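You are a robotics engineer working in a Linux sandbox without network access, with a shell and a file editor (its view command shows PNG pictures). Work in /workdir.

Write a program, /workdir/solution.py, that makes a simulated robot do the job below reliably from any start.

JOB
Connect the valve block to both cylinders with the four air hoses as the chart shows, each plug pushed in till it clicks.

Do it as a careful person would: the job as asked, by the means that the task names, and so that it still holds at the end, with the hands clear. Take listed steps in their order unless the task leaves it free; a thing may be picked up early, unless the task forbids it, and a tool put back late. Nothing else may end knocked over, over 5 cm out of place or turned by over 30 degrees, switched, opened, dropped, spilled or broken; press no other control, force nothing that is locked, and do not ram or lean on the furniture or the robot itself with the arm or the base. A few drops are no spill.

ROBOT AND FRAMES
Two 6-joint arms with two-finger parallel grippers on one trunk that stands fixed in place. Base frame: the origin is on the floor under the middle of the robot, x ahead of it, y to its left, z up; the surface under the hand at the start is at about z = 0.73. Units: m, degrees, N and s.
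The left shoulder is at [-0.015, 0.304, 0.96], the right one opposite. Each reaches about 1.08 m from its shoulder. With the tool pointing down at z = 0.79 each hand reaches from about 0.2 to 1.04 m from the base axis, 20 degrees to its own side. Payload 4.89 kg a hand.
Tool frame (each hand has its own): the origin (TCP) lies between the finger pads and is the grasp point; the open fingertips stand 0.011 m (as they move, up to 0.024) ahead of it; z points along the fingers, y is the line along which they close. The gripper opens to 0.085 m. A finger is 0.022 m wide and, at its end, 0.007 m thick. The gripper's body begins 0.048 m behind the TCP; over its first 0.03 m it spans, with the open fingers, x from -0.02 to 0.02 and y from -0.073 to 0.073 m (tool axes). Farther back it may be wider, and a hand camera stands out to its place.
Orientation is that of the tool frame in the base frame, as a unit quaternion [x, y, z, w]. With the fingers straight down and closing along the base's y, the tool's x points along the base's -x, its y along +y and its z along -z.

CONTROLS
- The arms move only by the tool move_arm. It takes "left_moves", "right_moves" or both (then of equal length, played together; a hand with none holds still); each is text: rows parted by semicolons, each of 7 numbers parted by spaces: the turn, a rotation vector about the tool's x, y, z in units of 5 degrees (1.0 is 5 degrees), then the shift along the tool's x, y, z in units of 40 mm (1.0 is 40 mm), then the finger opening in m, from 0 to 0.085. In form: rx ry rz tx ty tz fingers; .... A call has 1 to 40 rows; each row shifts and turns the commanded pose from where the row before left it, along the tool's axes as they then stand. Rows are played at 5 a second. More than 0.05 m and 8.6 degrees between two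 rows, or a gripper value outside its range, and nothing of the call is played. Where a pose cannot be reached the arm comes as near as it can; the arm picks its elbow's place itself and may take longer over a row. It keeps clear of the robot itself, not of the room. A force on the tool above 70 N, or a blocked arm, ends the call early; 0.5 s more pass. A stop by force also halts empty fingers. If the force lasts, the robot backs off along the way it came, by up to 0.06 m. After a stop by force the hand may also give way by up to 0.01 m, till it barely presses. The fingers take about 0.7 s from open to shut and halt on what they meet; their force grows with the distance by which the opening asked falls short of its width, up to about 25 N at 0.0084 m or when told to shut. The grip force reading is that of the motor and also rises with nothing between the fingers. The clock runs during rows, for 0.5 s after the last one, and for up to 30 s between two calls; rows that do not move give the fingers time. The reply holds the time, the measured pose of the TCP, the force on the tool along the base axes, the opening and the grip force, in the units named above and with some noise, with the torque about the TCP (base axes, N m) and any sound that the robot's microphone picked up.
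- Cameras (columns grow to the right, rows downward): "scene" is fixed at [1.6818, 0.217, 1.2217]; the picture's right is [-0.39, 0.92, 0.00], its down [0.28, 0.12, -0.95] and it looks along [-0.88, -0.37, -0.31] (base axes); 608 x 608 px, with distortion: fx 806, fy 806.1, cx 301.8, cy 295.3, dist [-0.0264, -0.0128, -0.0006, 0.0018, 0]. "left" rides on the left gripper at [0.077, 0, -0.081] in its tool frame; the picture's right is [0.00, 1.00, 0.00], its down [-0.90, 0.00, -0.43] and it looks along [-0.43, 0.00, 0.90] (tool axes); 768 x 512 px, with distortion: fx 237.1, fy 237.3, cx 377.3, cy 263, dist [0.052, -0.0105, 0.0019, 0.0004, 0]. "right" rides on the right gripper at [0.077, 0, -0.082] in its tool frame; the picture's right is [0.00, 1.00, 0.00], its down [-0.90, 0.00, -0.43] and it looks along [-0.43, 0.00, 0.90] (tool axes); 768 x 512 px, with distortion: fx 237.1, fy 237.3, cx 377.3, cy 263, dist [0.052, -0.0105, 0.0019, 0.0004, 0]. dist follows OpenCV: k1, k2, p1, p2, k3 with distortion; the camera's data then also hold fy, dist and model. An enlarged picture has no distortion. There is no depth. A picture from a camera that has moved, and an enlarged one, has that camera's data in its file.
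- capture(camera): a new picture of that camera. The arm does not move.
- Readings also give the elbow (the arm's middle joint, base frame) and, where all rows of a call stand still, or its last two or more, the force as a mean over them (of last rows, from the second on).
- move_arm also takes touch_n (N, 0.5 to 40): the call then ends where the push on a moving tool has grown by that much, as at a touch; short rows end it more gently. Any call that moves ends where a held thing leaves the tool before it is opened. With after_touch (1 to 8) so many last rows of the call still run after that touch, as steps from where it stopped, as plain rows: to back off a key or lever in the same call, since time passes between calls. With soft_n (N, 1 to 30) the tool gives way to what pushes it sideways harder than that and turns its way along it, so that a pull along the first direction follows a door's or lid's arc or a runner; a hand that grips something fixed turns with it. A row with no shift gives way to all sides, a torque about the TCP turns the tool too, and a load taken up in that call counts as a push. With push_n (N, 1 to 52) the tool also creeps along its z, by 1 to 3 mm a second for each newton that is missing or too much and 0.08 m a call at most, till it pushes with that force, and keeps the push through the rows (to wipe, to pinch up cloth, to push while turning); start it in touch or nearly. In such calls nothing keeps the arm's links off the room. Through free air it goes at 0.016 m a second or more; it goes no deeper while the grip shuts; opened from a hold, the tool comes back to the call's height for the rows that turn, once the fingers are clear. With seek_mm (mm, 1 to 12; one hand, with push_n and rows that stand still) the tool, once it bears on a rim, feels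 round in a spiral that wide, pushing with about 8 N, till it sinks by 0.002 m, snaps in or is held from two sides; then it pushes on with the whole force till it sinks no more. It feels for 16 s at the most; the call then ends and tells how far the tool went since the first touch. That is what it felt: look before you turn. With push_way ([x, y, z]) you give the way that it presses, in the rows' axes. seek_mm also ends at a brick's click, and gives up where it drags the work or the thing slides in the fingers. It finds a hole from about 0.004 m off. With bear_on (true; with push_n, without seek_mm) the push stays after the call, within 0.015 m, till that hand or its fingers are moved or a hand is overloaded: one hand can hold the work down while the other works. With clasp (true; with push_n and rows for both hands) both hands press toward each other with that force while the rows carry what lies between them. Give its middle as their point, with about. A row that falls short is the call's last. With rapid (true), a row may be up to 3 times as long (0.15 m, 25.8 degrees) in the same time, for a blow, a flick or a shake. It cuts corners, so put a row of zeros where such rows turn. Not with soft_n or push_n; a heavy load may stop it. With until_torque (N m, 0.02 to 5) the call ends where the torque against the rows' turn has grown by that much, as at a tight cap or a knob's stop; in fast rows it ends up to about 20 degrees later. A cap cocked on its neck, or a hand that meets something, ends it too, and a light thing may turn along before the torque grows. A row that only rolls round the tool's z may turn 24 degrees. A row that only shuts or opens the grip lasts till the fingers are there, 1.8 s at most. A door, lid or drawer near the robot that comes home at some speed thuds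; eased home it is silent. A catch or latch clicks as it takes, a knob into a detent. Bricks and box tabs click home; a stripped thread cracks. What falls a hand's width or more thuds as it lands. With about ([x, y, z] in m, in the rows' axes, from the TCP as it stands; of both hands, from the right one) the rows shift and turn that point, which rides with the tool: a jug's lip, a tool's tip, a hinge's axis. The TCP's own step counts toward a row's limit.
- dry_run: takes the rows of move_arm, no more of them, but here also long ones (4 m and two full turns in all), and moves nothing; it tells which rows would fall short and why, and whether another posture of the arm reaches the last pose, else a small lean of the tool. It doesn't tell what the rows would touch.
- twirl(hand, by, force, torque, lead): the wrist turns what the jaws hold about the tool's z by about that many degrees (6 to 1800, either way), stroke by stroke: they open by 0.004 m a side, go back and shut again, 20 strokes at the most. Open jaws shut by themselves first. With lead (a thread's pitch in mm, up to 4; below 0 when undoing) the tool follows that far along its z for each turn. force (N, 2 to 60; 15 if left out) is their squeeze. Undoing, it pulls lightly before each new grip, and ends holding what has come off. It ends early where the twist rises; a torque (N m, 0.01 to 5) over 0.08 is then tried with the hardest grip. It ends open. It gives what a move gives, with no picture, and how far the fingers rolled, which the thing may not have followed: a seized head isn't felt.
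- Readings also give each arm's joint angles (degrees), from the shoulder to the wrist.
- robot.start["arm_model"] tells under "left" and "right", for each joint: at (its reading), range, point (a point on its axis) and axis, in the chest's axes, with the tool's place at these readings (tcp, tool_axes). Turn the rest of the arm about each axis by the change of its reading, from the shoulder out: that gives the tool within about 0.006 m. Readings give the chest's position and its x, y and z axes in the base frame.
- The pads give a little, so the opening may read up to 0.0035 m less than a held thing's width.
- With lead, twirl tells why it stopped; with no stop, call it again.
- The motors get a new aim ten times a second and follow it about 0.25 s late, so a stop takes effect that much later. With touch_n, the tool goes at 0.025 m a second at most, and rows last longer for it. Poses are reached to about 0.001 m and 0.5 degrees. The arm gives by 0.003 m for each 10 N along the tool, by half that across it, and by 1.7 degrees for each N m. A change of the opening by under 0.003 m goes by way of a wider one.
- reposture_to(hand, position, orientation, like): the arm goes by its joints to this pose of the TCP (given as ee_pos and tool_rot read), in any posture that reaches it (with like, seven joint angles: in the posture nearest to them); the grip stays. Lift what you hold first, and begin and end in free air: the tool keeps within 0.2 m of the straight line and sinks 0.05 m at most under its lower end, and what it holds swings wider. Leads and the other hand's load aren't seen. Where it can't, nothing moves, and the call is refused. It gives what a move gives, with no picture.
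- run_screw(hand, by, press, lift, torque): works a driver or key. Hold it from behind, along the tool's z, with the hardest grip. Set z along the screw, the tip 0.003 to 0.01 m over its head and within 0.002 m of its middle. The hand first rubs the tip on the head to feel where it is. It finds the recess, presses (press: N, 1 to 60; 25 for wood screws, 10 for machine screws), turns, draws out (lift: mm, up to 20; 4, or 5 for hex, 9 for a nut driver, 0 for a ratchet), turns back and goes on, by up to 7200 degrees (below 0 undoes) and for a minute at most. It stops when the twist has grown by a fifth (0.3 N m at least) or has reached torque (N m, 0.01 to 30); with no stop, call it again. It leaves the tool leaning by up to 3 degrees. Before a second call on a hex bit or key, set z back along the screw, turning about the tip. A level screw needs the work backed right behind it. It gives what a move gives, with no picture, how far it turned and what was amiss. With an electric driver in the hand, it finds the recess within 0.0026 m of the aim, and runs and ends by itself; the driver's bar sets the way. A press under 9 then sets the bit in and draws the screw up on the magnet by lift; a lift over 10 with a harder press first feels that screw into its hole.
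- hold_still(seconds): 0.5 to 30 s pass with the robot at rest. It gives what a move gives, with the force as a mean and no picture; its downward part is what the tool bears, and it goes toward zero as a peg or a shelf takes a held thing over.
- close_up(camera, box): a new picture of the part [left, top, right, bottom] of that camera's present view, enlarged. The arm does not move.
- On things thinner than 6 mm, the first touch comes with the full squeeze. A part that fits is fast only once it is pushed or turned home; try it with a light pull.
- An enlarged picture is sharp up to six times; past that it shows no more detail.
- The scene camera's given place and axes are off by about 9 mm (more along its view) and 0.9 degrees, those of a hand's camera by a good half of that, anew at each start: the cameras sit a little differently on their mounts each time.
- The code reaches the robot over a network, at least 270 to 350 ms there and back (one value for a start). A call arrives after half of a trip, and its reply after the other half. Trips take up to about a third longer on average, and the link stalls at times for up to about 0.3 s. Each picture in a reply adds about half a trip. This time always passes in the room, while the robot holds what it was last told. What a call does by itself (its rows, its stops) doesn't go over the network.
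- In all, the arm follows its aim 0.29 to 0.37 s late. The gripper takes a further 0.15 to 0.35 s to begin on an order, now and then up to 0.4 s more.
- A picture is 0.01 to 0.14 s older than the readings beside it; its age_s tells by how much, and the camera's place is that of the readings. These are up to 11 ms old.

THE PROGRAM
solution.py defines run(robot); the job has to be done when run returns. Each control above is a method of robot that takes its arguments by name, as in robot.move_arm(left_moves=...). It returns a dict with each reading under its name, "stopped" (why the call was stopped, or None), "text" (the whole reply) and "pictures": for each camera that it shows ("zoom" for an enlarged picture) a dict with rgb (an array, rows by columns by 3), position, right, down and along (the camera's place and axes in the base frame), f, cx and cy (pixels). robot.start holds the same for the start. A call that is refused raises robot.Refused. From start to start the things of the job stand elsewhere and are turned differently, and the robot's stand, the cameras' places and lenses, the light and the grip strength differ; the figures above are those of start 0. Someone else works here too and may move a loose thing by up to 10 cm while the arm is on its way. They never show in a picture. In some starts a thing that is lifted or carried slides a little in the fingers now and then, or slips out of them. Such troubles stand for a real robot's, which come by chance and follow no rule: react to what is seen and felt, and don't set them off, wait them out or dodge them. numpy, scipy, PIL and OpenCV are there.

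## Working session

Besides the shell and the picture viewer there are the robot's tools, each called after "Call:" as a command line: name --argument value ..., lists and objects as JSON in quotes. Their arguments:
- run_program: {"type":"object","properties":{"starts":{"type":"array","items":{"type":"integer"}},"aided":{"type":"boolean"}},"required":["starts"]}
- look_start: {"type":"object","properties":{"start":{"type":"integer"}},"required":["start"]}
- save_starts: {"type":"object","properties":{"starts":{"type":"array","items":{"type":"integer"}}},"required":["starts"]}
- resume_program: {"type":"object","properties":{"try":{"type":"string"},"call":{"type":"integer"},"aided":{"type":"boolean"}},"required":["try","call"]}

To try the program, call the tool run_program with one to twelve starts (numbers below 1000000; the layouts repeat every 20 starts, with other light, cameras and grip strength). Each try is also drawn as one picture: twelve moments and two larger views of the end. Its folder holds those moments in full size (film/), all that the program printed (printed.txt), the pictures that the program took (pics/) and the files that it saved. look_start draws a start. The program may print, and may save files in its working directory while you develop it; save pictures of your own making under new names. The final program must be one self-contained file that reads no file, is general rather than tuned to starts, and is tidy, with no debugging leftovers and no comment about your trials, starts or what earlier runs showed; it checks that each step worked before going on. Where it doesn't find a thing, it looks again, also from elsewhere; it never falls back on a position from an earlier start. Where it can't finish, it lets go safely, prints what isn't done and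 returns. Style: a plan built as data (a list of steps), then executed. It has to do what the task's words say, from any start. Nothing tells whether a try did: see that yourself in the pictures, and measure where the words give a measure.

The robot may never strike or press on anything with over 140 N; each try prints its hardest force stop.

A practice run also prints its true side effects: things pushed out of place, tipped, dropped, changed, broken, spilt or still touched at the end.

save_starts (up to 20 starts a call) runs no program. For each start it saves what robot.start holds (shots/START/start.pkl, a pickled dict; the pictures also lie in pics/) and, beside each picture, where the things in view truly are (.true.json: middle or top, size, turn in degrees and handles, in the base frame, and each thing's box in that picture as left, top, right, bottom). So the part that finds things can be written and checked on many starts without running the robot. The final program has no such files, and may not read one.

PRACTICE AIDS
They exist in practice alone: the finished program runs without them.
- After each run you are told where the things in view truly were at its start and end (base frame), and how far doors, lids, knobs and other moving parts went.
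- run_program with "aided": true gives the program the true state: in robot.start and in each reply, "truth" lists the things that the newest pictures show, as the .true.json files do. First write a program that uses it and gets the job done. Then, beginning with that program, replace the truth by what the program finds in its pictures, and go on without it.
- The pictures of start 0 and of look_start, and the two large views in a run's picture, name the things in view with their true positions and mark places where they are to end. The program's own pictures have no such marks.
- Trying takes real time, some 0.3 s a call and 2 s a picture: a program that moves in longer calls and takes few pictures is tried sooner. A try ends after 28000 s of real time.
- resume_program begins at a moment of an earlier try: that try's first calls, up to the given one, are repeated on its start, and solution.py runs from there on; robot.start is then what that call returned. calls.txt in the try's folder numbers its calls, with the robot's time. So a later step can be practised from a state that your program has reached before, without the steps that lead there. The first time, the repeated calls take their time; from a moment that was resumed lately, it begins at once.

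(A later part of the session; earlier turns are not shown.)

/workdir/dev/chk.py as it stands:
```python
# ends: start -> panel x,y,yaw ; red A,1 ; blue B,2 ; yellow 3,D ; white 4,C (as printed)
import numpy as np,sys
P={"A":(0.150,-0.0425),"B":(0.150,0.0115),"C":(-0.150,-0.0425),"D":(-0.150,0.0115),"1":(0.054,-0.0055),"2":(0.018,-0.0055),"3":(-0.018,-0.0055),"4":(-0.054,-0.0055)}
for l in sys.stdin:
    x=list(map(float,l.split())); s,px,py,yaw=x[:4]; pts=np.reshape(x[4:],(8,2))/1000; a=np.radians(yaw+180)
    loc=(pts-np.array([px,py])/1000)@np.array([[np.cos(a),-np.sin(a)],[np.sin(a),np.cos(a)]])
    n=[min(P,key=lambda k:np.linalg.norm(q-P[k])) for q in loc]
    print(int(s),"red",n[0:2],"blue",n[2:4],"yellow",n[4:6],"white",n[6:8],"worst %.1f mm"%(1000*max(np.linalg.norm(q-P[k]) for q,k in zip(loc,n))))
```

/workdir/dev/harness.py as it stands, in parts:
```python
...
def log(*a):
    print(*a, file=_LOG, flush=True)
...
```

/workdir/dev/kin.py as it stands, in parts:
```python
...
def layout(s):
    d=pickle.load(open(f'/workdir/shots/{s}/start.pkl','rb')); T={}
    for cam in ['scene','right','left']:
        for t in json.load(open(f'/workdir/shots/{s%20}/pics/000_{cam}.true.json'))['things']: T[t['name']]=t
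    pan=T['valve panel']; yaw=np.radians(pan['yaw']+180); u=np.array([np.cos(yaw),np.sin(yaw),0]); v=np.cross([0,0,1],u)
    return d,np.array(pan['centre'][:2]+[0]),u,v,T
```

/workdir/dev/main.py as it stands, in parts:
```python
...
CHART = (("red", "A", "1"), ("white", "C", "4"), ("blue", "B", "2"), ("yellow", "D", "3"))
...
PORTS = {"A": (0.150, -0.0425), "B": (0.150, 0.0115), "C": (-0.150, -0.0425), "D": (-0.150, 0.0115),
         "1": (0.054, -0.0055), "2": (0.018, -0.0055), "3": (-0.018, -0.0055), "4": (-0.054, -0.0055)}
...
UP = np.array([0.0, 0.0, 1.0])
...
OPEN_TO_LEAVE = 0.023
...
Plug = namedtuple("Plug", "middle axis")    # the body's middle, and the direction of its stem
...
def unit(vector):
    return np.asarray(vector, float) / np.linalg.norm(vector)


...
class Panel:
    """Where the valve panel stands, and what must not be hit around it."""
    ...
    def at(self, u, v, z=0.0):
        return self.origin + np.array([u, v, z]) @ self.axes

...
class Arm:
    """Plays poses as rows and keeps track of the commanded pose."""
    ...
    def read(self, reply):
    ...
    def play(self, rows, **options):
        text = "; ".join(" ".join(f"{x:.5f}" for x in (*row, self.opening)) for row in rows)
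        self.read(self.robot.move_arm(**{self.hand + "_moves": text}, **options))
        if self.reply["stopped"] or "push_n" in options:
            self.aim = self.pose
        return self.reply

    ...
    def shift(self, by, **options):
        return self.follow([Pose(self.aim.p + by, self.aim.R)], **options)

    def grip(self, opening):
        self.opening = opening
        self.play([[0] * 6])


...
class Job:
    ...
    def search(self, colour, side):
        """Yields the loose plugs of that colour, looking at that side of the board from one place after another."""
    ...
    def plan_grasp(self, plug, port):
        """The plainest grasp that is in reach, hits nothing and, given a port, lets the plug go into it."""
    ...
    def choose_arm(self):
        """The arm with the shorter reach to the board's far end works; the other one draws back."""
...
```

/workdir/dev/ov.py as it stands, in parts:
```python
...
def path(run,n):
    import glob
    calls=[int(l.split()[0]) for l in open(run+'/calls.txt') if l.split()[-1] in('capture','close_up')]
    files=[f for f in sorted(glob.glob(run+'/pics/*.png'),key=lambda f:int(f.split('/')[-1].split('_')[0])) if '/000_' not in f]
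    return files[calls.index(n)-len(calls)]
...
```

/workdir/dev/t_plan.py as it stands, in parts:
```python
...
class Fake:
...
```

```bash
cd /workdir; grep -h -B12 "DONE red 1" runs/028*/log.txt runs/019*/log.txt | grep -c zzz; python3 - <<'E'
import glob,re
for f in sorted(glob.glob('runs/019*/log.txt')+glob.glob('runs/028*/log.txt')):
    last=None;o=[]
    for l in open(f):
        m=re.search(r'look \[(.*?)\] ax\[(.*?)\]',l)
        if m: last=[round(float(x)) for x in (m[1]+' '+m[2]).split()]
        m=re.search(r'DONE (\w+) (\w)',l)
        if m and m[2] in '12': o.append((m[2],last[:2],last[3:5]))
    print(f[5:-8],o)
E
cat > dev/t_feas2.py <<'E'
import sys,time; sys.path.insert(0,'dev')
src=open('dev/t_plan.py').read().split('for s in map')[0]; exec(src)
for s in map(int,sys.argv[1:]):
    d,c,u,v,T=layout(s); rb=Fake(d); j=Job(rb); j.kit=j.panel=P=Panel(c+[0,0,.784],np.arctan2(u[1],u[0])); j.choose_arm(); out=[]
    for col,a,b in CHART:
        j.seated[a]=col; sd=np.sign(PORTS[a][0]); t=''
        for ang in (30,45,60,75,90,105):
            for off in (-30,0,30):
                an=np.radians(ang); hd=np.radians(ang+off)
                pl=Plug(P.at(PORTS[a][0]+sd*.175*np.sin(an),PORTS[a][1]+.175*np.cos(an),-.033),unit(np.array([sd*np.sin(hd),np.cos(hd),-.38])@P.axes))
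                g=j.plan_grasp(pl,b); t+='.' if g else 'f' if j.plan_grasp(pl,None) else 'X'
            t+=' '
        out.append(b+': '+t); j.seated[b]=col
    print(s,j.arm.hand,*out,flush=True)
E
(OMP_NUM_THREADS=1 timeout 550 python3 dev/t_feas2.py 0 1 16 > /tmp/f1.txt 2>&1 &); OMP_NUM_THREADS=1 timeout 550 python3 dev/t_feas2.py 5 4 15 > /tmp/f2.txt 2>&1; sleep 15; cat /tmp/f1.txt /tmp/f2.txt
```

```text
0
019_start1001 [('1', [33, 89], [-24, 91]), ('2', [26, 119], [-18, 93])]
019_start1002 [('1', [52, 107], [-10, 93]), ('2', [27, 117], [-14, 94])]
019_start1003 [('1', [52, 94], [-2, 94]), ('2', [16, 125], [-32, 89])]
019_start1015 [('1', [52, 95], [0, 94]), ('2', [29, 115], [-15, 94])]
019_start1016 [('1', [28, 81], [-20, 88]), ('2', [27, 118], [-13, 94])]
019_start1017 [('1', [46, 88], [-7, 93]), ('2', [16, 126], [-30, 89])]
019_start1018 [('1', [35, 91], [-21, 91]), ('2', [29, 120], [-14, 94])]
019_start1019 [('1', [32, 86], [-23, 90]), ('2', [12, 122], [-35, 87])]
028_start3000 [('1', [161, 101], [-67, 67]), ('2', [141, 141], [-83, 46])]
028_start3005 [('1', [204, 91], [-48, 82]), ('2', [138, 152], [-79, 53])]
028_start3020 [('1', [204, 89], [-55, 77]), ('2', [131, 157], [-79, 54])]
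028_start3025 [('1', [323, 50], [72, 62]), ('2', [180, 145], [-61, 72])]
028_start3040 [('1', [179, 99], [-62, 72]), ('2', [150, 157], [-71, 63])]
028_start3045 [('1', [147, 95], [-77, 56]), ('2', [176, 140], [-64, 70])]
028_start819240 [('1', [160, 92], [-73, 60]), ('2', [236, 172], [4, 87])]
028_start904565 [('1', [159, 106], [-69, 66]), ('2', [142, 160], [-74, 64])]
0 right 1: ... ... ... ... f.. XXX  4: ... ... ... ... ... XXX  2: ... ... ... ... ... ...  3: ... ... ... ... ... ... 
1 left 1: ... ... ... ... ... XXX  4: ... ... ... ... ... XXX  2: ... ... ... ... ... ...  3: ... ... ... ... ... ... 
16 left 1: ... ... ... ... ... XXX  4: ... ... ... ... ... XXX  2: ... ... ... ... ... ...  3: ... ... ... ... ... ... 
5 right 1: ... ... ... ... f.. XXX  4: ... ... ... ... ... XXX  2: ... ... ... ... ... ...  3: ... ... ... ... ... ... 
4 left 1: ... ... ... ... ... XXX  4: ... ... ... ... ... XXX  2: ... ... ... ... ... ...  3: ... ... ... ... ... ... 
15 left 1: ... ... ... ... ... XXX  4: ... ... ... ... ... XXX  2: ... ... ... ... ... ...  3: ... ... ... ... ... ... 
```

```bash
cd /workdir; cp dev/main.py solution.py; cp dev/main.py dev/main_v5.py; python3 -c "import solution"; awk 'length>120' solution.py
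```

```text
(no output)
```

Call:
run_program --starts '[4000,4005,4020,4025,4040,4045,4060,4065,4080,4085,4100,4105]'

```text
start 4000: the program ran to its end; ended at 405 s after 176 calls; force stops 0; side effects: none; picture: runs/029_start4000/film.png
truly, at the start (base frame, m): red air hose middle [0.825, -0.243, 0.744]; red hose plug middle [0.961, -0.238, 0.747], turned 116.0 degrees; red hose plug middle [0.69, -0.248, 0.747], turned -100.0 degrees; blue air hose middle [0.824, -0.198, 0.744]; blue hose plug middle [0.959, -0.193, 0.747], turned -99.0 degrees; blue hose plug middle [0.688, -0.203, 0.747], turned 130.0 degrees; yellow air hose middle [0.464, -0.211, 0.744]; yellow hose plug middle [0.599, -0.206, 0.747], turned 142.0 degrees; yellow hose plug middle [0.328, -0.216, 0.747], turned -99.0 degrees; white air hose middle [0.465, -0.256, 0.744]; white hose plug middle [0.601, -0.251, 0.747], turned -93.0 degrees; white hose plug middle [0.33, -0.261, 0.747], turned 107.0 degrees; hose chart middle [0.604, -0.535, 0.903], turned 180.0 degrees; valve panel middle [0.649, -0.356, 0.762], turned -178.0 degrees; hose kit board middle [0.647, -0.298, 0.735], turned -178.0 degrees
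truly, at the end (base frame, m): red air hose middle [0.778, -0.362, 0.837]; red hose plug middle [0.801, -0.392, 0.794], turned -89.0 degrees; red hose plug middle [0.704, -0.359, 0.794], turned 136.0 degrees; blue air hose middle [0.742, -0.329, 0.842]; blue hose plug middle [0.799, -0.338, 0.794], turned -88.0 degrees; blue hose plug middle [0.668, -0.36, 0.794], turned 139.0 degrees; yellow air hose middle [0.57, -0.358, 0.861]; yellow hose plug middle [0.632, -0.361, 0.793], turned -43.0 degrees; yellow hose plug middle [0.499, -0.349, 0.794], turned 93.0 degrees; white air hose middle [0.558, -0.387, 0.864]; white hose plug middle [0.596, -0.363, 0.794], turned -30.0 degrees; white hose plug middle [0.501, -0.403, 0.794], turned 94.0 degrees; hose kit board middle [0.647, -0.298, 0.735], turned -178.0 degrees; valve panel middle [0.65, -0.356, 0.762], turned -178.0 degrees; hose chart middle [0.604, -0.535, 0.903], turned 180.0 degrees
All four hoses are connected.

start 4005: the program ran to its end; ended at 400 s after 176 calls; force stops 0; side effects: none; picture: runs/029_start4005/film.png
truly, at the start (base frame, m): red air hose middle [0.821, -0.241, 0.744]; red hose plug middle [0.956, -0.238, 0.747], turned 116.0 degrees; red hose plug middle [0.686, -0.244, 0.747], turned -101.0 degrees; blue air hose middle [0.82, -0.196, 0.744]; blue hose plug middle [0.955, -0.193, 0.747], turned -99.0 degrees; blue hose plug middle [0.684, -0.199, 0.747], turned 129.0 degrees; yellow air hose middle [0.46, -0.204, 0.744]; yellow hose plug middle [0.596, -0.201, 0.747], turned 141.0 degrees; yellow hose plug middle [0.325, -0.208, 0.747], turned -99.0 degrees; white air hose middle [0.461, -0.249, 0.744]; white hose plug middle [0.597, -0.246, 0.747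], turned -94.0 degrees; white hose plug middle [0.326, -0.253, 0.747], turned 106.0 degrees; hose chart middle [0.589, -0.515, 0.903], turned -178.0 degrees; valve panel middle [0.644, -0.351, 0.762], turned -179.0 degrees; hose kit board middle [0.642, -0.293, 0.735], turned -179.0 degrees
truly, at the end (base frame, m): red air hose middle [0.768, -0.356, 0.849]; red hose plug middle [0.795, -0.389, 0.794], turned -89.0 degrees; red hose plug middle [0.698, -0.354, 0.794], turned 138.0 degrees; blue air hose middle [0.734, -0.326, 0.848]; blue hose plug middle [0.794, -0.335, 0.794], turned -89.0 degrees; blue hose plug middle [0.662, -0.355, 0.794], turned 138.0 degrees; yellow air hose middle [0.565, -0.353, 0.861]; yellow hose plug middle [0.626, -0.357, 0.794], turned -44.0 degrees; yellow hose plug middle [0.494, -0.343, 0.794], turned 93.0 degrees; white air hose middle [0.552, -0.38, 0.864]; white hose plug middle [0.59, -0.357, 0.795], turned -18.0 degrees; white hose plug middle [0.495, -0.396, 0.794], turned 92.0 degrees; hose kit board middle [0.642, -0.293, 0.735], turned -179.0 degrees; valve panel middle [0.644, -0.351, 0.762], turned -179.0 degrees; hose chart middle [0.589, -0.515, 0.903], turned -178.0 degrees
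All four hoses are connected.

start 4020: the program ran to its end; ended at 410 s after 177 calls; force stops 0; side effects: none; picture: runs/029_start4020/film.png
truly, at the start (base frame, m): red air hose middle [0.825, -0.243, 0.744]; red hose plug middle [0.961, -0.238, 0.747], turned 116.0 degrees; red hose plug middle [0.69, -0.248, 0.747], turned -100.0 degrees; blue air hose middle [0.824, -0.198, 0.744]; blue hose plug middle [0.959, -0.193, 0.747], turned -99.0 degrees; blue hose plug middle [0.688, -0.203, 0.747], turned 130.0 degrees; yellow air hose middle [0.464, -0.211, 0.744]; yellow hose plug middle [0.599, -0.206, 0.747], turned 142.0 degrees; yellow hose plug middle [0.328, -0.216, 0.747], turned -99.0 degrees; white air hose middle [0.465, -0.256, 0.744]; white hose plug middle [0.601, -0.251, 0.747], turned -93.0 degrees; white hose plug middle [0.33, -0.261, 0.747], turned 107.0 degrees; hose chart middle [0.604, -0.535, 0.903], turned 180.0 degrees; valve panel middle [0.649, -0.355, 0.762], turned -178.0 degrees; hose kit board middle [0.647, -0.297, 0.735], turned -178.0 degrees
truly, at the end (base frame, m): red air hose middle [0.772, -0.358, 0.852]; red hose plug middle [0.801, -0.392, 0.794], turned -89.0 degrees; red hose plug middle [0.704, -0.358, 0.794], turned -178.0 degrees; blue air hose middle [0.743, -0.329, 0.841]; blue hose plug middle [0.799, -0.338, 0.794], turned -89.0 degrees; blue hose plug middle [0.667, -0.36, 0.794], turned 139.0 degrees; yellow air hose middle [0.57, -0.357, 0.861]; yellow hose plug middle [0.631, -0.361, 0.794], turned -41.0 degrees; yellow hose plug middle [0.499, -0.349, 0.793], turned 94.0 degrees; white air hose middle [0.557, -0.387, 0.864]; white hose plug middle [0.596, -0.362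, 0.794], turned -40.0 degrees; white hose plug middle [0.501, -0.403, 0.794], turned 93.0 degrees; hose kit board middle [0.647, -0.297, 0.735], turned -178.0 degrees; valve panel middle [0.649, -0.355, 0.762], turned -178.0 degrees; hose chart middle [0.604, -0.535, 0.903], turned 180.0 degrees
All four hoses are connected.

start 4025: the program ran to its end; ended at 380 s after 176 calls; force stops 0; side effects: none; picture: runs/029_start4025/film.png
truly, at the start (base frame, m): red air hose middle [0.821, -0.241, 0.744]; red hose plug middle [0.956, -0.238, 0.747], turned 116.0 degrees; red hose plug middle [0.686, -0.244, 0.747], turned -101.0 degrees; blue air hose middle [0.82, -0.196, 0.744]; blue hose plug middle [0.955, -0.193, 0.747], turned -99.0 degrees; blue hose plug middle [0.684, -0.199, 0.747], turned 129.0 degrees; yellow air hose middle [0.46, -0.204, 0.744]; yellow hose plug middle [0.596, -0.201, 0.747], turned 141.0 degrees; yellow hose plug middle [0.325, -0.208, 0.747], turned -99.0 degrees; white air hose middle [0.461, -0.249, 0.744]; white hose plug middle [0.597, -0.246, 0.747], turned -94.0 degrees; white hose plug middle [0.326, -0.253, 0.747], turned 106.0 degrees; hose chart middle [0.589, -0.515, 0.903], turned -178.0 degrees; valve panel middle [0.644, -0.351, 0.762], turned -179.0 degrees; hose kit board middle [0.642, -0.293, 0.735], turned -179.0 degrees
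truly, at the end (base frame, m): red air hose middle [0.772, -0.359, 0.837]; red hose plug middle [0.795, -0.39, 0.794], turned -87.0 degrees; red hose plug middle [0.698, -0.355, 0.794], turned 139.0 degrees; blue air hose middle [0.737, -0.326, 0.841]; blue hose plug middle [0.793, -0.336, 0.794], turned -87.0 degrees; blue hose plug middle [0.662, -0.356, 0.794], turned 139.0 degrees; yellow air hose middle [0.564, -0.355, 0.861]; yellow hose plug middle [0.626, -0.357, 0.794], turned -44.0 degrees; yellow hose plug middle [0.493, -0.343, 0.794], turned 94.0 degrees; white air hose middle [0.55, -0.381, 0.864]; white hose plug middle [0.59, -0.357, 0.794], turned -43.0 degrees; white hose plug middle [0.494, -0.397, 0.794], turned 93.0 degrees; hose kit board middle [0.642, -0.293, 0.735], turned -179.0 degrees; valve panel middle [0.644, -0.351, 0.762], turned -179.0 degrees; hose chart middle [0.589, -0.515, 0.903], turned -178.0 degrees
All four hoses are connected.

start 4040: the program ran to its end; ended at 406 s after 178 calls; force stops 0; side effects: none; picture: runs/029_start4040/film.png
truly, at the start (base frame, m): red air hose middle [0.825, -0.243, 0.744]; red hose plug middle [0.961, -0.238, 0.747], turned 116.0 degrees; red hose plug middle [0.69, -0.248, 0.747], turned -100.0 degrees; blue air hose middle [0.824, -0.198, 0.744]; blue hose plug middle [0.959, -0.193, 0.747], turned -99.0 degrees; blue hose plug middle [0.688, -0.203, 0.747], turned 130.0 degrees; yellow air hose middle [0.464, -0.211, 0.744]; yellow hose plug middle [0.599, -0.206, 0.747], turned 142.0 degrees; yellow hose plug middle [0.328, -0.216, 0.747], turned -99.0 degrees; white air hose middle [0.465, -0.256, 0.744]; white hose plug middle [0.601, -0.251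, 0.747], turned -93.0 degrees; white hose plug middle [0.33, -0.261, 0.747], turned 107.0 degrees; hose chart middle [0.604, -0.535, 0.903], turned 180.0 degrees; valve panel middle [0.649, -0.355, 0.762], turned -178.0 degrees
truly, at the end (base frame, m): red air hose middle [0.777, -0.361, 0.84]; red hose plug middle [0.801, -0.392, 0.794], turned -87.0 degrees; red hose plug middle [0.704, -0.358, 0.794], turned 139.0 degrees; blue air hose middle [0.739, -0.329, 0.851]; blue hose plug middle [0.799, -0.338, 0.794], turned -89.0 degrees; blue hose plug middle [0.668, -0.359, 0.794], turned 139.0 degrees; yellow air hose middle [0.57, -0.357, 0.861]; yellow hose plug middle [0.632, -0.361, 0.794], turned -43.0 degrees; yellow hose plug middle [0.499, -0.349, 0.793], turned 92.0 degrees; white air hose middle [0.557, -0.387, 0.864]; white hose plug middle [0.596, -0.362, 0.794], turned -30.0 degrees; white hose plug middle [0.501, -0.403, 0.794], turned 93.0 degrees; hose kit board middle [0.647, -0.297, 0.735], turned -178.0 degrees; valve panel middle [0.649, -0.355, 0.762], turned -178.0 degrees; hose chart middle [0.604, -0.535, 0.903], turned 180.0 degrees
All four hoses are connected.

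start 4045: the program ran to its end; ended at 392 s after 176 calls; force stops 0; side effects: none; picture: runs/029_start4045/film.png
truly, at the start (base frame, m): red air hose middle [0.821, -0.241, 0.744]; red hose plug middle [0.956, -0.238, 0.747], turned 116.0 degrees; red hose plug middle [0.686, -0.244, 0.747], turned -101.0 degrees; blue air hose middle [0.82, -0.196, 0.744]; blue hose plug middle [0.955, -0.193, 0.747], turned -99.0 degrees; blue hose plug middle [0.684, -0.199, 0.747], turned 129.0 degrees; yellow air hose middle [0.46, -0.204, 0.744]; yellow hose plug middle [0.596, -0.201, 0.747], turned 141.0 degrees; yellow hose plug middle [0.325, -0.208, 0.747], turned -99.0 degrees; white air hose middle [0.461, -0.249, 0.744]; white hose plug middle [0.597, -0.246, 0.747], turned -94.0 degrees; white hose plug middle [0.326, -0.253, 0.747], turned 106.0 degrees; hose chart middle [0.589, -0.515, 0.903], turned -178.0 degrees; hose kit board middle [0.642, -0.293, 0.735], turned -179.0 degrees; valve panel middle [0.644, -0.351, 0.762], turned -179.0 degrees
truly, at the end (base frame, m): red air hose middle [0.771, -0.357, 0.842]; red hose plug middle [0.795, -0.389, 0.793], turned -88.0 degrees; red hose plug middle [0.698, -0.355, 0.794], turned 139.0 degrees; blue air hose middle [0.74, -0.327, 0.835]; blue hose plug middle [0.793, -0.335, 0.794], turned -89.0 degrees; blue hose plug middle [0.662, -0.355, 0.794], turned 139.0 degrees; yellow air hose middle [0.564, -0.352, 0.861]; yellow hose plug middle [0.626, -0.356, 0.794], turned -44.0 degrees; yellow hose plug middle [0.493, -0.342, 0.794], turned 93.0 degrees; white air hose middle [0.551, -0.38, 0.864]; white hose plug middle [0.59, -0.357, 0.793], turned -39.0 degrees;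 white hose plug middle [0.495, -0.396, 0.794], turned 94.0 degrees; hose kit board middle [0.642, -0.293, 0.735], turned -179.0 degrees; valve panel middle [0.644, -0.351, 0.762], turned -179.0 degrees; hose chart middle [0.589, -0.515, 0.903], turned -178.0 degrees
All four hoses are connected.

start 4060: the program ran to its end; ended at 415 s after 176 calls; force stops 0; side effects: none; picture: runs/029_start4060/film.png
truly, at the start (base frame, m): red air hose middle [0.825, -0.243, 0.744]; red hose plug middle [0.961, -0.238, 0.747], turned 116.0 degrees; red hose plug middle [0.69, -0.248, 0.747], turned -100.0 degrees; blue air hose middle [0.824, -0.198, 0.744]; blue hose plug middle [0.959, -0.193, 0.747], turned -99.0 degrees; blue hose plug middle [0.688, -0.203, 0.747], turned 130.0 degrees; yellow air hose middle [0.464, -0.211, 0.744]; yellow hose plug middle [0.599, -0.206, 0.747], turned 142.0 degrees; yellow hose plug middle [0.328, -0.216, 0.747], turned -99.0 degrees; white air hose middle [0.465, -0.256, 0.744]; white hose plug middle [0.601, -0.251, 0.747], turned -93.0 degrees; white hose plug middle [0.33, -0.261, 0.747], turned 107.0 degrees; hose chart middle [0.604, -0.535, 0.903], turned 180.0 degrees; valve panel middle [0.649, -0.355, 0.762], turned -178.0 degrees; hose kit board middle [0.647, -0.297, 0.735], turned -178.0 degrees
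truly, at the end (base frame, m): red air hose middle [0.778, -0.361, 0.837]; red hose plug middle [0.801, -0.392, 0.794], turned -86.0 degrees; red hose plug middle [0.704, -0.358, 0.794], turned 139.0 degrees; blue air hose middle [0.745, -0.33, 0.834]; blue hose plug middle [0.799, -0.338, 0.794], turned -87.0 degrees; blue hose plug middle [0.668, -0.36, 0.794], turned 140.0 degrees; yellow air hose middle [0.57, -0.356, 0.861]; yellow hose plug middle [0.632, -0.36, 0.794], turned -44.0 degrees; yellow hose plug middle [0.499, -0.349, 0.794], turned 94.0 degrees; white air hose middle [0.558, -0.387, 0.864]; white hose plug middle [0.596, -0.362, 0.794], turned -39.0 degrees; white hose plug middle [0.501, -0.403, 0.794], turned 93.0 degrees; hose kit board middle [0.647, -0.297, 0.735], turned -178.0 degrees; valve panel middle [0.65, -0.355, 0.762], turned -178.0 degrees; hose chart middle [0.604, -0.535, 0.903], turned 180.0 degrees
All four hoses are connected.

start 4065: the program ran to its end; ended at 396 s after 176 calls; force stops 0; side effects: none; picture: runs/029_start4065/film.png
truly, at the start (base frame, m): red air hose middle [0.821, -0.241, 0.744]; red hose plug middle [0.956, -0.238, 0.747], turned 116.0 degrees; red hose plug middle [0.685, -0.244, 0.747], turned -101.0 degrees; blue air hose middle [0.82, -0.196, 0.744]; blue hose plug middle [0.955, -0.193, 0.747], turned -99.0 degrees; blue hose plug middle [0.684, -0.199, 0.747], turned 129.0 degrees; yellow air hose middle [0.46, -0.205, 0.744]; yellow hose plug middle [0.595, -0.201, 0.747], turned 141.0 degrees; yellow hose plug middle [0.325, -0.208, 0.747], turned -99.0 degrees; white air hose middle [0.461, -0.249, 0.744]; white hose plug middle [0.597, -0.246, 0.747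], turned -94.0 degrees; white hose plug middle [0.326, -0.253, 0.747], turned 106.0 degrees; hose chart middle [0.589, -0.515, 0.903], turned -178.0 degrees; valve panel middle [0.643, -0.351, 0.762], turned -179.0 degrees; hose kit board middle [0.642, -0.293, 0.735], turned -179.0 degrees
truly, at the end (base frame, m): red air hose middle [0.777, -0.361, 0.836]; red hose plug middle [0.799, -0.392, 0.794], turned -88.0 degrees; red hose plug middle [0.703, -0.357, 0.794], turned 138.0 degrees; blue air hose middle [0.745, -0.33, 0.834]; blue hose plug middle [0.798, -0.338, 0.794], turned -91.0 degrees; blue hose plug middle [0.667, -0.358, 0.794], turned 138.0 degrees; yellow air hose middle [0.569, -0.354, 0.861]; yellow hose plug middle [0.631, -0.358, 0.793], turned -41.0 degrees; yellow hose plug middle [0.498, -0.344, 0.794], turned 93.0 degrees; white air hose middle [0.555, -0.381, 0.864]; white hose plug middle [0.595, -0.359, 0.794], turned -33.0 degrees; white hose plug middle [0.499, -0.398, 0.794], turned 92.0 degrees; hose kit board middle [0.642, -0.293, 0.735], turned -179.0 degrees; valve panel middle [0.649, -0.353, 0.762], turned -179.0 degrees; hose chart middle [0.589, -0.515, 0.903], turned -178.0 degrees
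All four hoses are connected.

start 4080: the program ran to its end; ended at 585 s after 244 calls; force stops 0; side effects: none; picture: runs/029_start4080/film.png
truly, at the start (base frame, m): red air hose middle [0.825, -0.243, 0.744]; red hose plug middle [0.961, -0.238, 0.747], turned 116.0 degrees; red hose plug middle [0.69, -0.248, 0.747], turned -100.0 degrees; blue air hose middle [0.824, -0.198, 0.744]; blue hose plug middle [0.959, -0.193, 0.747], turned -99.0 degrees; blue hose plug middle [0.688, -0.203, 0.747], turned 130.0 degrees; yellow air hose middle [0.464, -0.211, 0.744]; yellow hose plug middle [0.599, -0.206, 0.747], turned 142.0 degrees; yellow hose plug middle [0.328, -0.216, 0.747], turned -99.0 degrees; white air hose middle [0.465, -0.256, 0.744]; white hose plug middle [0.601, -0.251, 0.747], turned -93.0 degrees; white hose plug middle [0.33, -0.261, 0.747], turned 107.0 degrees; hose chart middle [0.604, -0.535, 0.903], turned 180.0 degrees; valve panel middle [0.649, -0.356, 0.762], turned -178.0 degrees
truly, at the end (base frame, m): red air hose middle [0.778, -0.361, 0.837]; red hose plug middle [0.801, -0.392, 0.794], turned -88.0 degrees; red hose plug middle [0.704, -0.358, 0.794], turned 138.0 degrees; blue air hose middle [0.745, -0.33, 0.834]; blue hose plug middle [0.799, -0.338, 0.794], turned -88.0 degrees; blue hose plug middle [0.668, -0.359, 0.794], turned 140.0 degrees; yellow air hose middle [0.569, -0.349, 0.86]; yellow hose plug middle [0.499, -0.348, 0.794], turned -88.0 degrees; yellow hose plug middle [0.632, -0.36, 0.794], turned 146.0 degrees; white air hose middle [0.557, -0.384, 0.864]; white hose plug middle [0.596, -0.361, 0.794], turned -42.0 degrees; white hose plug middle [0.501, -0.402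, 0.794], turned 91.0 degrees; hose kit board middle [0.647, -0.298, 0.735], turned -178.0 degrees; valve panel middle [0.649, -0.355, 0.762], turned -178.0 degrees; hose chart middle [0.604, -0.535, 0.903], turned 180.0 degrees
The yellow plug for port D: the plug has slipped from the fingers.
The yellow plug for port 3: no loose plug is in reach.
All four hoses are connected.

start 4085: the program ran to its end; ended at 388 s after 183 calls; force stops 0; side effects: none; picture: runs/029_start4085/film.png
truly, at the start (base frame, m): red air hose middle [0.821, -0.241, 0.744]; red hose plug middle [0.956, -0.238, 0.747], turned 116.0 degrees; red hose plug middle [0.686, -0.244, 0.747], turned -101.0 degrees; blue air hose middle [0.82, -0.196, 0.744]; blue hose plug middle [0.955, -0.193, 0.747], turned -99.0 degrees; blue hose plug middle [0.684, -0.199, 0.747], turned 129.0 degrees; yellow air hose middle [0.46, -0.204, 0.744]; yellow hose plug middle [0.596, -0.201, 0.747], turned 141.0 degrees; yellow hose plug middle [0.325, -0.208, 0.747], turned -99.0 degrees; white air hose middle [0.461, -0.249, 0.744]; white hose plug middle [0.597, -0.246, 0.747], turned -94.0 degrees; white hose plug middle [0.326, -0.253, 0.747], turned 106.0 degrees; hose chart middle [0.589, -0.515, 0.903], turned -178.0 degrees; valve panel middle [0.644, -0.351, 0.762], turned -179.0 degrees; hose kit board middle [0.642, -0.293, 0.735], turned -179.0 degrees
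truly, at the end (base frame, m): red air hose middle [0.771, -0.358, 0.844]; red hose plug middle [0.795, -0.39, 0.794], turned -87.0 degrees; red hose plug middle [0.698, -0.355, 0.794], turned 139.0 degrees; blue air hose middle [0.74, -0.327, 0.835]; blue hose plug middle [0.794, -0.335, 0.794], turned -90.0 degrees; blue hose plug middle [0.662, -0.356, 0.794], turned 137.0 degrees; yellow air hose middle [0.565, -0.352, 0.861]; yellow hose plug middle [0.626, -0.356, 0.794], turned -45.0 degrees; yellow hose plug middle [0.494, -0.343, 0.794], turned 92.0 degrees; white air hose middle [0.551, -0.38, 0.864]; white hose plug middle [0.59, -0.357, 0.794], turned -31.0 degrees; white hose plug middle [0.495, -0.397, 0.794], turned 92.0 degrees; hose kit board middle [0.642, -0.293, 0.735], turned -179.0 degrees; valve panel middle [0.644, -0.351, 0.762], turned -179.0 degrees; hose chart middle [0.589, -0.515, 0.903], turned -178.0 degrees
All four hoses are connected.

start 4100: the program ran to its end; ended at 425 s after 176 calls; force stops 0; side effects: none; picture: runs/029_start4100/film.png
truly, at the start (base frame, m): red air hose middle [0.825, -0.243, 0.744]; red hose plug middle [0.961, -0.238, 0.747], turned 116.0 degrees; red hose plug middle [0.69, -0.248, 0.747], turned -100.0 degrees; blue air hose middle [0.824, -0.198, 0.744]; blue hose plug middle [0.959, -0.193, 0.747], turned -99.0 degrees; blue hose plug middle [0.688, -0.203, 0.747], turned 130.0 degrees; yellow air hose middle [0.464, -0.211, 0.744]; yellow hose plug middle [0.599, -0.206, 0.747], turned 142.0 degrees; yellow hose plug middle [0.328, -0.216, 0.747], turned -99.0 degrees; white air hose middle [0.465, -0.256, 0.744]; white hose plug middle [0.601, -0.251,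 0.747], turned -93.0 degrees; white hose plug middle [0.33, -0.261, 0.747], turned 107.0 degrees; hose chart middle [0.604, -0.535, 0.903], turned 180.0 degrees; valve panel middle [0.649, -0.355, 0.762], turned -178.0 degrees; hose kit board middle [0.647, -0.297, 0.735], turned -178.0 degrees
truly, at the end (base frame, m): red air hose middle [0.777, -0.361, 0.836]; red hose plug middle [0.8, -0.392, 0.794], turned -84.0 degrees; red hose plug middle [0.703, -0.358, 0.794], turned 137.0 degrees; blue air hose middle [0.739, -0.329, 0.847]; blue hose plug middle [0.798, -0.338, 0.794], turned -88.0 degrees; blue hose plug middle [0.667, -0.36, 0.794], turned 139.0 degrees; yellow air hose middle [0.569, -0.356, 0.861]; yellow hose plug middle [0.631, -0.36, 0.794], turned -43.0 degrees; yellow hose plug middle [0.498, -0.349, 0.794], turned 94.0 degrees; white air hose middle [0.557, -0.386, 0.864]; white hose plug middle [0.595, -0.362, 0.793], turned -27.0 degrees; white hose plug middle [0.5, -0.403, 0.794], turned 92.0 degrees; hose kit board middle [0.647, -0.297, 0.735], turned -178.0 degrees; valve panel middle [0.649, -0.355, 0.762], turned -178.0 degrees; hose chart middle [0.604, -0.535, 0.903], turned 180.0 degrees
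All four hoses are connected.

start 4105: the program ran to its end; ended at 404 s after 177 calls; force stops 0; side effects: none; picture: runs/029_start4105/film.png
truly, at the start (base frame, m): red air hose middle [0.821, -0.241, 0.744]; red hose plug middle [0.956, -0.238, 0.747], turned 116.0 degrees; red hose plug middle [0.686, -0.244, 0.747], turned -101.0 degrees; blue air hose middle [0.82, -0.196, 0.744]; blue hose plug middle [0.955, -0.193, 0.747], turned -99.0 degrees; blue hose plug middle [0.684, -0.199, 0.747], turned 129.0 degrees; yellow air hose middle [0.46, -0.204, 0.744]; yellow hose plug middle [0.596, -0.201, 0.747], turned 141.0 degrees; yellow hose plug middle [0.325, -0.208, 0.747], turned -99.0 degrees; white air hose middle [0.461, -0.249, 0.744]; white hose plug middle [0.597, -0.246, 0.747], turned -94.0 degrees; white hose plug middle [0.326, -0.253, 0.747], turned 106.0 degrees; hose chart middle [0.589, -0.515, 0.903], turned -178.0 degrees; valve panel middle [0.644, -0.351, 0.762], turned -179.0 degrees; hose kit board middle [0.642, -0.293, 0.735], turned -179.0 degrees
truly, at the end (base frame, m): red air hose middle [0.768, -0.356, 0.85]; red hose plug middle [0.795, -0.389, 0.794], turned -89.0 degrees; red hose plug middle [0.698, -0.354, 0.794], turned 157.0 degrees; blue air hose middle [0.738, -0.326, 0.839]; blue hose plug middle [0.793, -0.335, 0.794], turned -88.0 degrees; blue hose plug middle [0.662, -0.355, 0.793], turned 139.0 degrees; yellow air hose middle [0.564, -0.351, 0.861]; yellow hose plug middle [0.626, -0.356, 0.794], turned -44.0 degrees; yellow hose plug middle [0.493, -0.342, 0.794], turned 90.0 degrees; white air hose middle [0.551, -0.381, 0.864]; white hose plug middle [0.59, -0.357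, 0.794], turned -39.0 degrees; white hose plug middle [0.495, -0.396, 0.794], turned 94.0 degrees; hose kit board middle [0.642, -0.293, 0.735], turned -179.0 degrees; valve panel middle [0.644, -0.351, 0.762], turned -179.0 degrees; hose chart middle [0.589, -0.515, 0.903], turned -178.0 degrees
All four hoses are connected.
```

```bash
cd /workdir; cmp solution.py dev/main_v5.py && cmp solution.py dev/main.py && echo "solution.py = v5"; python3 dev/chk.py <<'E'
4000 650 -356 -178 801 -392 704 -359 799 -338 668 -360 632 -361 499 -349 596 -363 501 -403
4005 644 -351 -179 795 -389 698 -354 794 -335 662 -355 626 -357 494 -343 590 -357 495 -396
4020 649 -355 -178 801 -392 704 -358 799 -338 667 -360 631 -361 499 -349 596 -362 501 -403
4025 644 -351 -179 795 -390 698 -355 793 -336 662 -356 626 -357 493 -343 590 -357 494 -397
4040 649 -355 -178 801 -392 704 -358 799 -338 668 -359 632 -361 499 -349 596 -362 501 -403
4045 644 -351 -179 795 -389 698 -355 793 -335 662 -355 626 -356 493 -342 590 -357 495 -396
4060 650 -355 -178 801 -392 704 -358 799 -338 668 -360 632 -360 499 -349 596 -362 501 -403
4065 649 -353 -179 799 -392 703 -357 798 -338 667 -358 631 -358 498 -344 595 -359 499 -398
4080 649 -355 -178 801 -392 704 -358 799 -338 668 -359 499 -348 632 -360 596 -361 501 -402
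4085 644 -351 -179 795 -390 698 -355 794 -335 662 -356 626 -356 494 -343 590 -357 495 -397
4100 649 -355 -178 800 -392 703 -358 798 -338 667 -360 631 -360 498 -349 595 -362 500 -403
4105 644 -351 -179 795 -389 698 -354 793 -335 662 -355 626 -356 493 -342 590 -357 495 -396
E
r=runs/029_start4080; sed -n 128,215p $r/calls.txt | sed 's/ s move_arm/m/;s/ s capture/C/;s/ s close_up/Z/' | tr '\n' ';'; echo; ls $r/pics | grep png | tail -48 | tr '\n' ' '; ls $r/film | tr '\n' ' '
```

```text
solution.py = v5
4000 red ['A', '1'] blue ['B', '2'] yellow ['3', 'D'] white ['4', 'C'] worst 1.4 mm
4005 red ['A', '1'] blue ['B', '2'] yellow ['3', 'D'] white ['4', 'C'] worst 1.9 mm
4020 red ['A', '1'] blue ['B', '2'] yellow ['3', 'D'] white ['4', 'C'] worst 1.0 mm
4025 red ['A', '1'] blue ['B', '2'] yellow ['3', 'D'] white ['4', 'C'] worst 1.2 mm
4040 red ['A', '1'] blue ['B', '2'] yellow ['3', 'D'] white ['4', 'C'] worst 1.2 mm
4045 red ['A', '1'] blue ['B', '2'] yellow ['3', 'D'] white ['4', 'C'] worst 2.0 mm
4060 red ['A', '1'] blue ['B', '2'] yellow ['3', 'D'] white ['4', 'C'] worst 1.1 mm
4065 red ['A', '1'] blue ['B', '2'] yellow ['3', 'D'] white ['4', 'C'] worst 1.2 mm
4080 red ['A', '1'] blue ['B', '2'] yellow ['D', '3'] white ['4', 'C'] worst 1.6 mm
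4085 red ['A', '1'] blue ['B', '2'] yellow ['3', 'D'] white ['4', 'C'] worst 1.9 mm
4100 red ['A', '1'] blue ['B', '2'] yellow ['3', 'D'] white ['4', 'C'] worst 1.1 mm
4105 red ['A', '1'] blue ['B', '2'] yellow ['3', 'D'] white ['4', 'C'] worst 2.0 mm
128 297.1m;129 299.4m;130 300.9m;131 302.4m;132 304.5m;133 304.8C;134 307.4m;135 307.8C;136 310.1Z;137 313.4m;138 313.7Z;139 319.2m;140 319.4Z;141 323.6m;142 325.3m;143 326.8m;144 331.3m;145 331.6C;146 333.9m;147 337.4m;148 352.6m;149 355.0m;150 357.1m;151 359.4m;152 360.9m;153 362.5m;154 364.6m;155 367.0m;156 369.3m;157 373.3m;158 390.8m;159 393.1m;160 395.2m;161 397.5m;162 399.2m;163 400.9m;164 403.0m;165 404.9m;166 406.4m;167 408.4m;168 408.8C;169 411.2m;170 411.5C;171 413.6Z;172 418.1m;173 418.4Z;174 422.8m;175 423.2Z;176 426.8m;177 428.6m;178 430.1m;179 434.9m;180 438.3m;181 440.5m;182 442.1m;183 443.6m;184 447.1m;185 447.4C;186 450.8m;187 451.1C;188 453.3Z;189 456.4m;190 456.7Z;191 462.6m;192 462.9Z;193 466.9m;194 468.6m;195 471.0m;196 475.8m;197 476.1C;198 478.4m;199 483.7m;200 485.8m;201 488.0m;202 489.7m;203 491.2m;204 493.2m;205 493.5C;206 496.0m;207 496.2C;208 498.1Z;209 502.5m;210 502.8Z;211 509.5m;212 509.8C;213 514.0m;214 514.3C;215 518.7m;
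100_zoom.png 103_zoom.png 109_right.png 118_right.png 120_right.png 122_zoom.png 124_zoom.png 127_zoom.png 133_right.png 142_right.png 144_right.png 145_zoom.png 147_zoom.png 150_zoom.png 156_right.png 165_right.png 167_right.png 168_zoom.png 170_zoom.png 172_zoom.png 178_right.png 204_right.png 206_right.png 207_zoom.png 210_zoom.png 212_zoom.png 223_right.png 225_right.png 226_zoom.png 228_zoom.png 230_zoom.png 236_right.png 245_right.png 247_right.png 248_zoom.png 250_zoom.png 252_right.png 254_right.png 256_right.png 259_right.png 261_right.png 263_right.png 264_zoom.png 266_zoom.png 268_zoom.png 275_right.png 283_right.png 286_right.png 00_0s.png 01_27s.png 02_59s.png 03_85s.png 04_113s.png 05_145s.png 06_185s.png 07_245s.png 08_305s.png 09_393s.png 10_493s.png 11_585s.png 
```

View /workdir/runs/029_start4080/film.png

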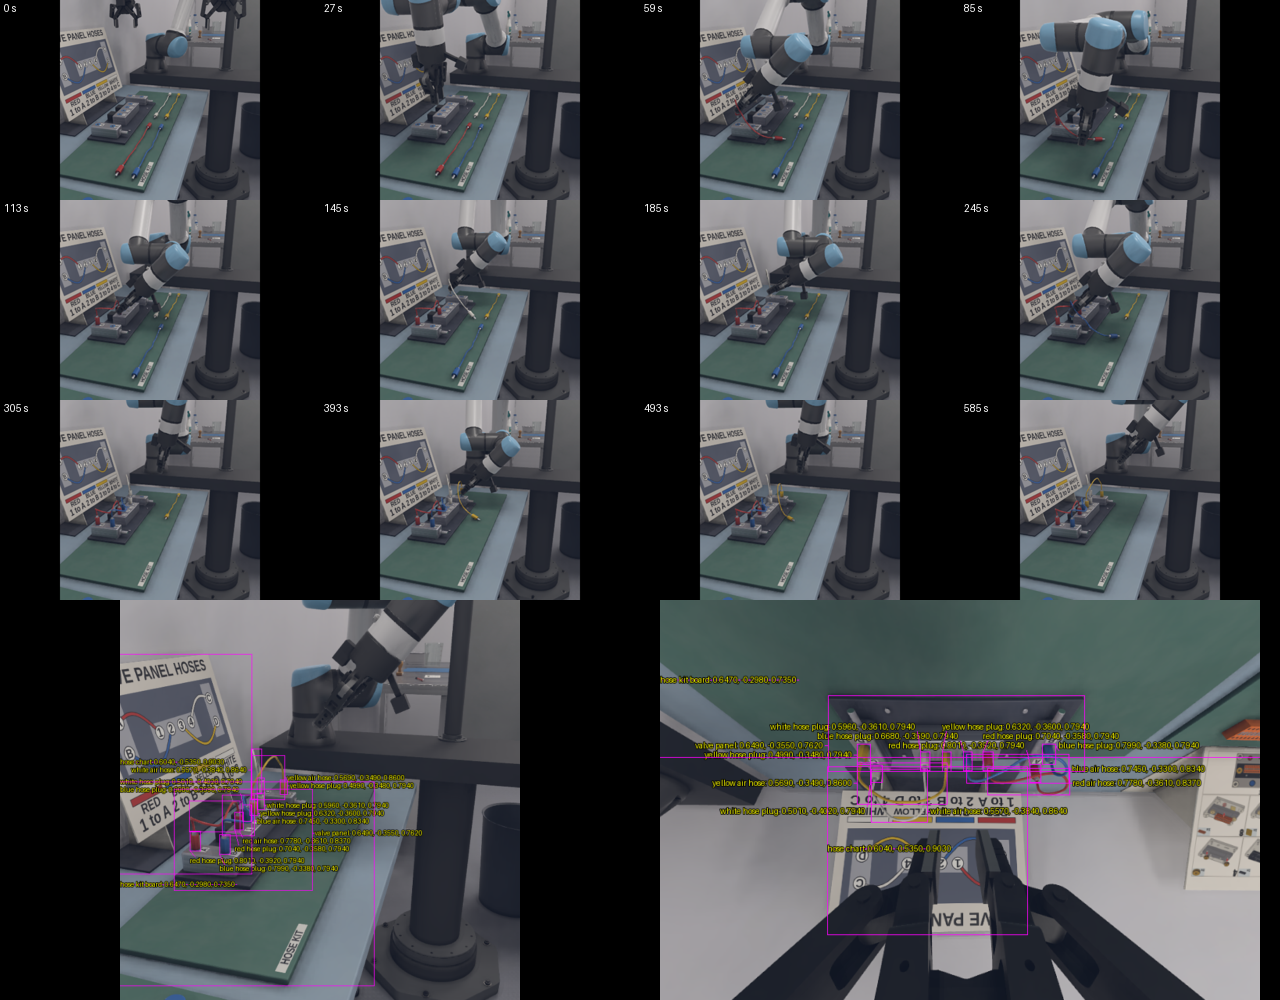

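```bash
cd /workdir; python3 - <<'E'
import cv2,numpy as np
p='runs/029_start4080/pics/'; q='runs/029_start4060/pics/'
import glob,os
ref=sorted(f for f in glob.glob(q+'*_right.png'))
print([os.path.basename(f) for f in ref][-10:])
def crop(f):
    im=cv2.imread(f)[170:400,230:540]; im=cv2.resize(im,(512,380),interpolation=cv2.INTER_CUBIC); cv2.putText(im,f[9:18]+' '+os.path.basename(f),(4,14),0,0.5,(0,255,255),1); return im
def z(f):
    im=cv2.resize(cv2.imread(f),(512,380),interpolation=cv2.INTER_AREA); cv2.putText(im,os.path.basename(f),(4,14),0,0.5,(0,255,255),1); return im
cv2.imwrite('/tmp/a.png',np.vstack([np.hstack([z(p+'172_zoom.png'),crop(p+'178_right.png'),z(p+'206_right.png')]),np.hstack([z(p+'230_zoom.png'),crop(p+'236_right.png'),crop(ref[-6])])]))
E
```

```text
['145_right.png', '156_right.png', '165_right.png', '167_right.png', '179_right.png', '188_right.png', '190_right.png', '201_right.png', '210_right.png', '212_right.png']
```

View /tmp/a.png

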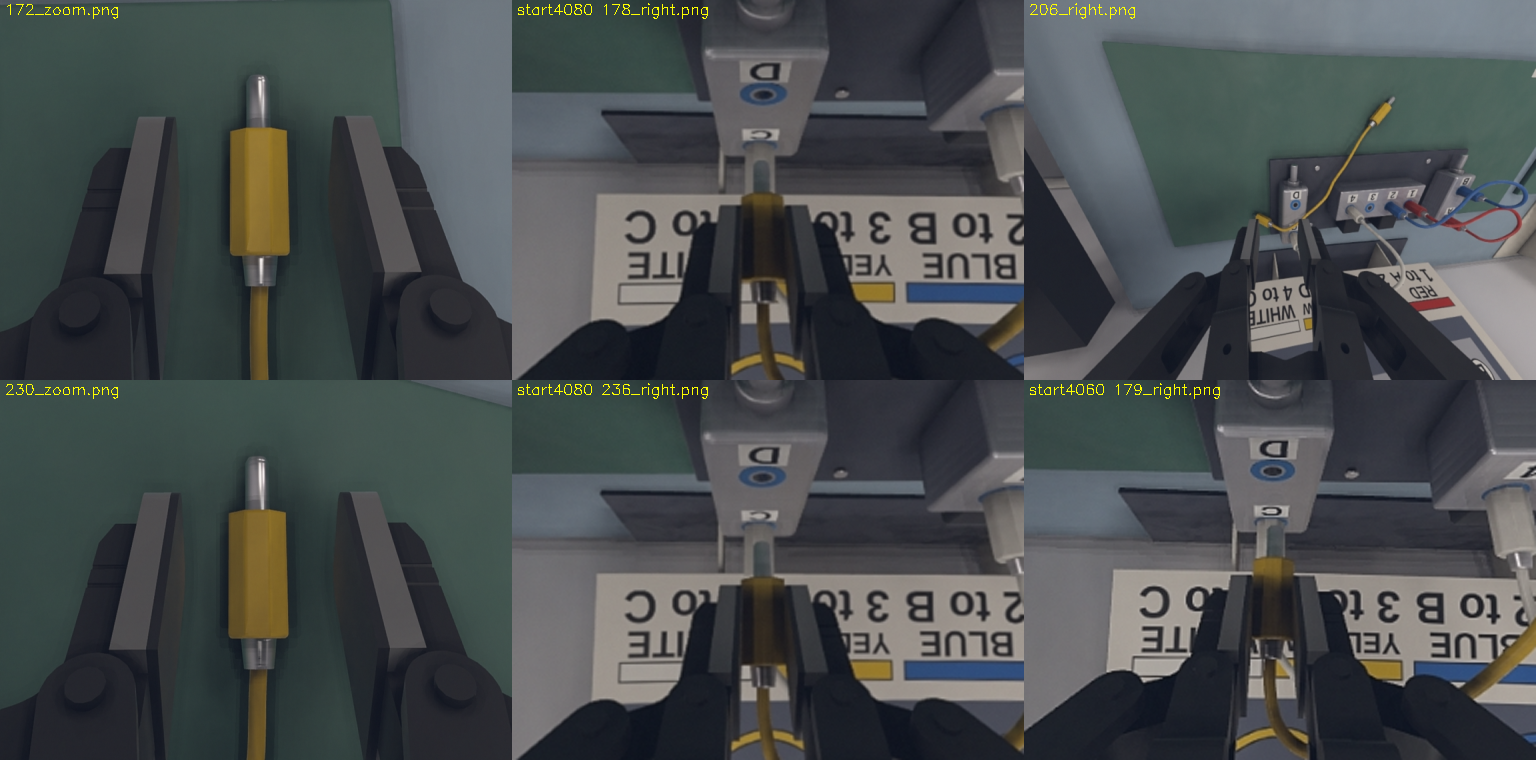

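```bash
cd /workdir; cp dev/main.py solution.py; cat >> solution.py <<'E'

def run(robot):
    np.set_printoptions(precision=1, suppress=True)
    arm = Arm(robot, "right")
    def show(tag):
        rep = arm.reply
        T = robot.capture(camera="right").get("truth") or []
        P = [(np.array(t["centre"]) * 1000, t.get("tilt")) for t in T if t["name"] == "yellow hose plug"]
        pan = [np.array(t["centre"]) * 1000 for t in T if t["name"] == "valve panel"]
        print(tag, "tcp", arm.pose.p * 1000, "F", arm.force, "w %.4f" % arm.width, rep.get("heard"), str(rep.get("stopped"))[-110:-45], [b for a, b in rep.items() if "since" in a], [p for p in P if p[0][2] > 770], pan)
    def press(f, **k):
        down = list(arm.pose.R.T @ -UP)
        arm.play([[0] * 6] * 6, push_n=f, push_way=down, **k); show("press %d %s" % (f, k))
        arm.play([[0] * 6] * 7, push_n=1, push_way=down); show("  ease")
        return arm.clicked
    show("start")
    arm.shift(-0.026 * UP, step=0.001, touch_n=8); show("touch")
    if press(22, seek_mm=7) or press(26): return
    arm.grip(OPEN_TO_LEAVE); show("open"); arm.grip(0.0); show("shut")
    press(26)
E
```

```text
(no output)
```

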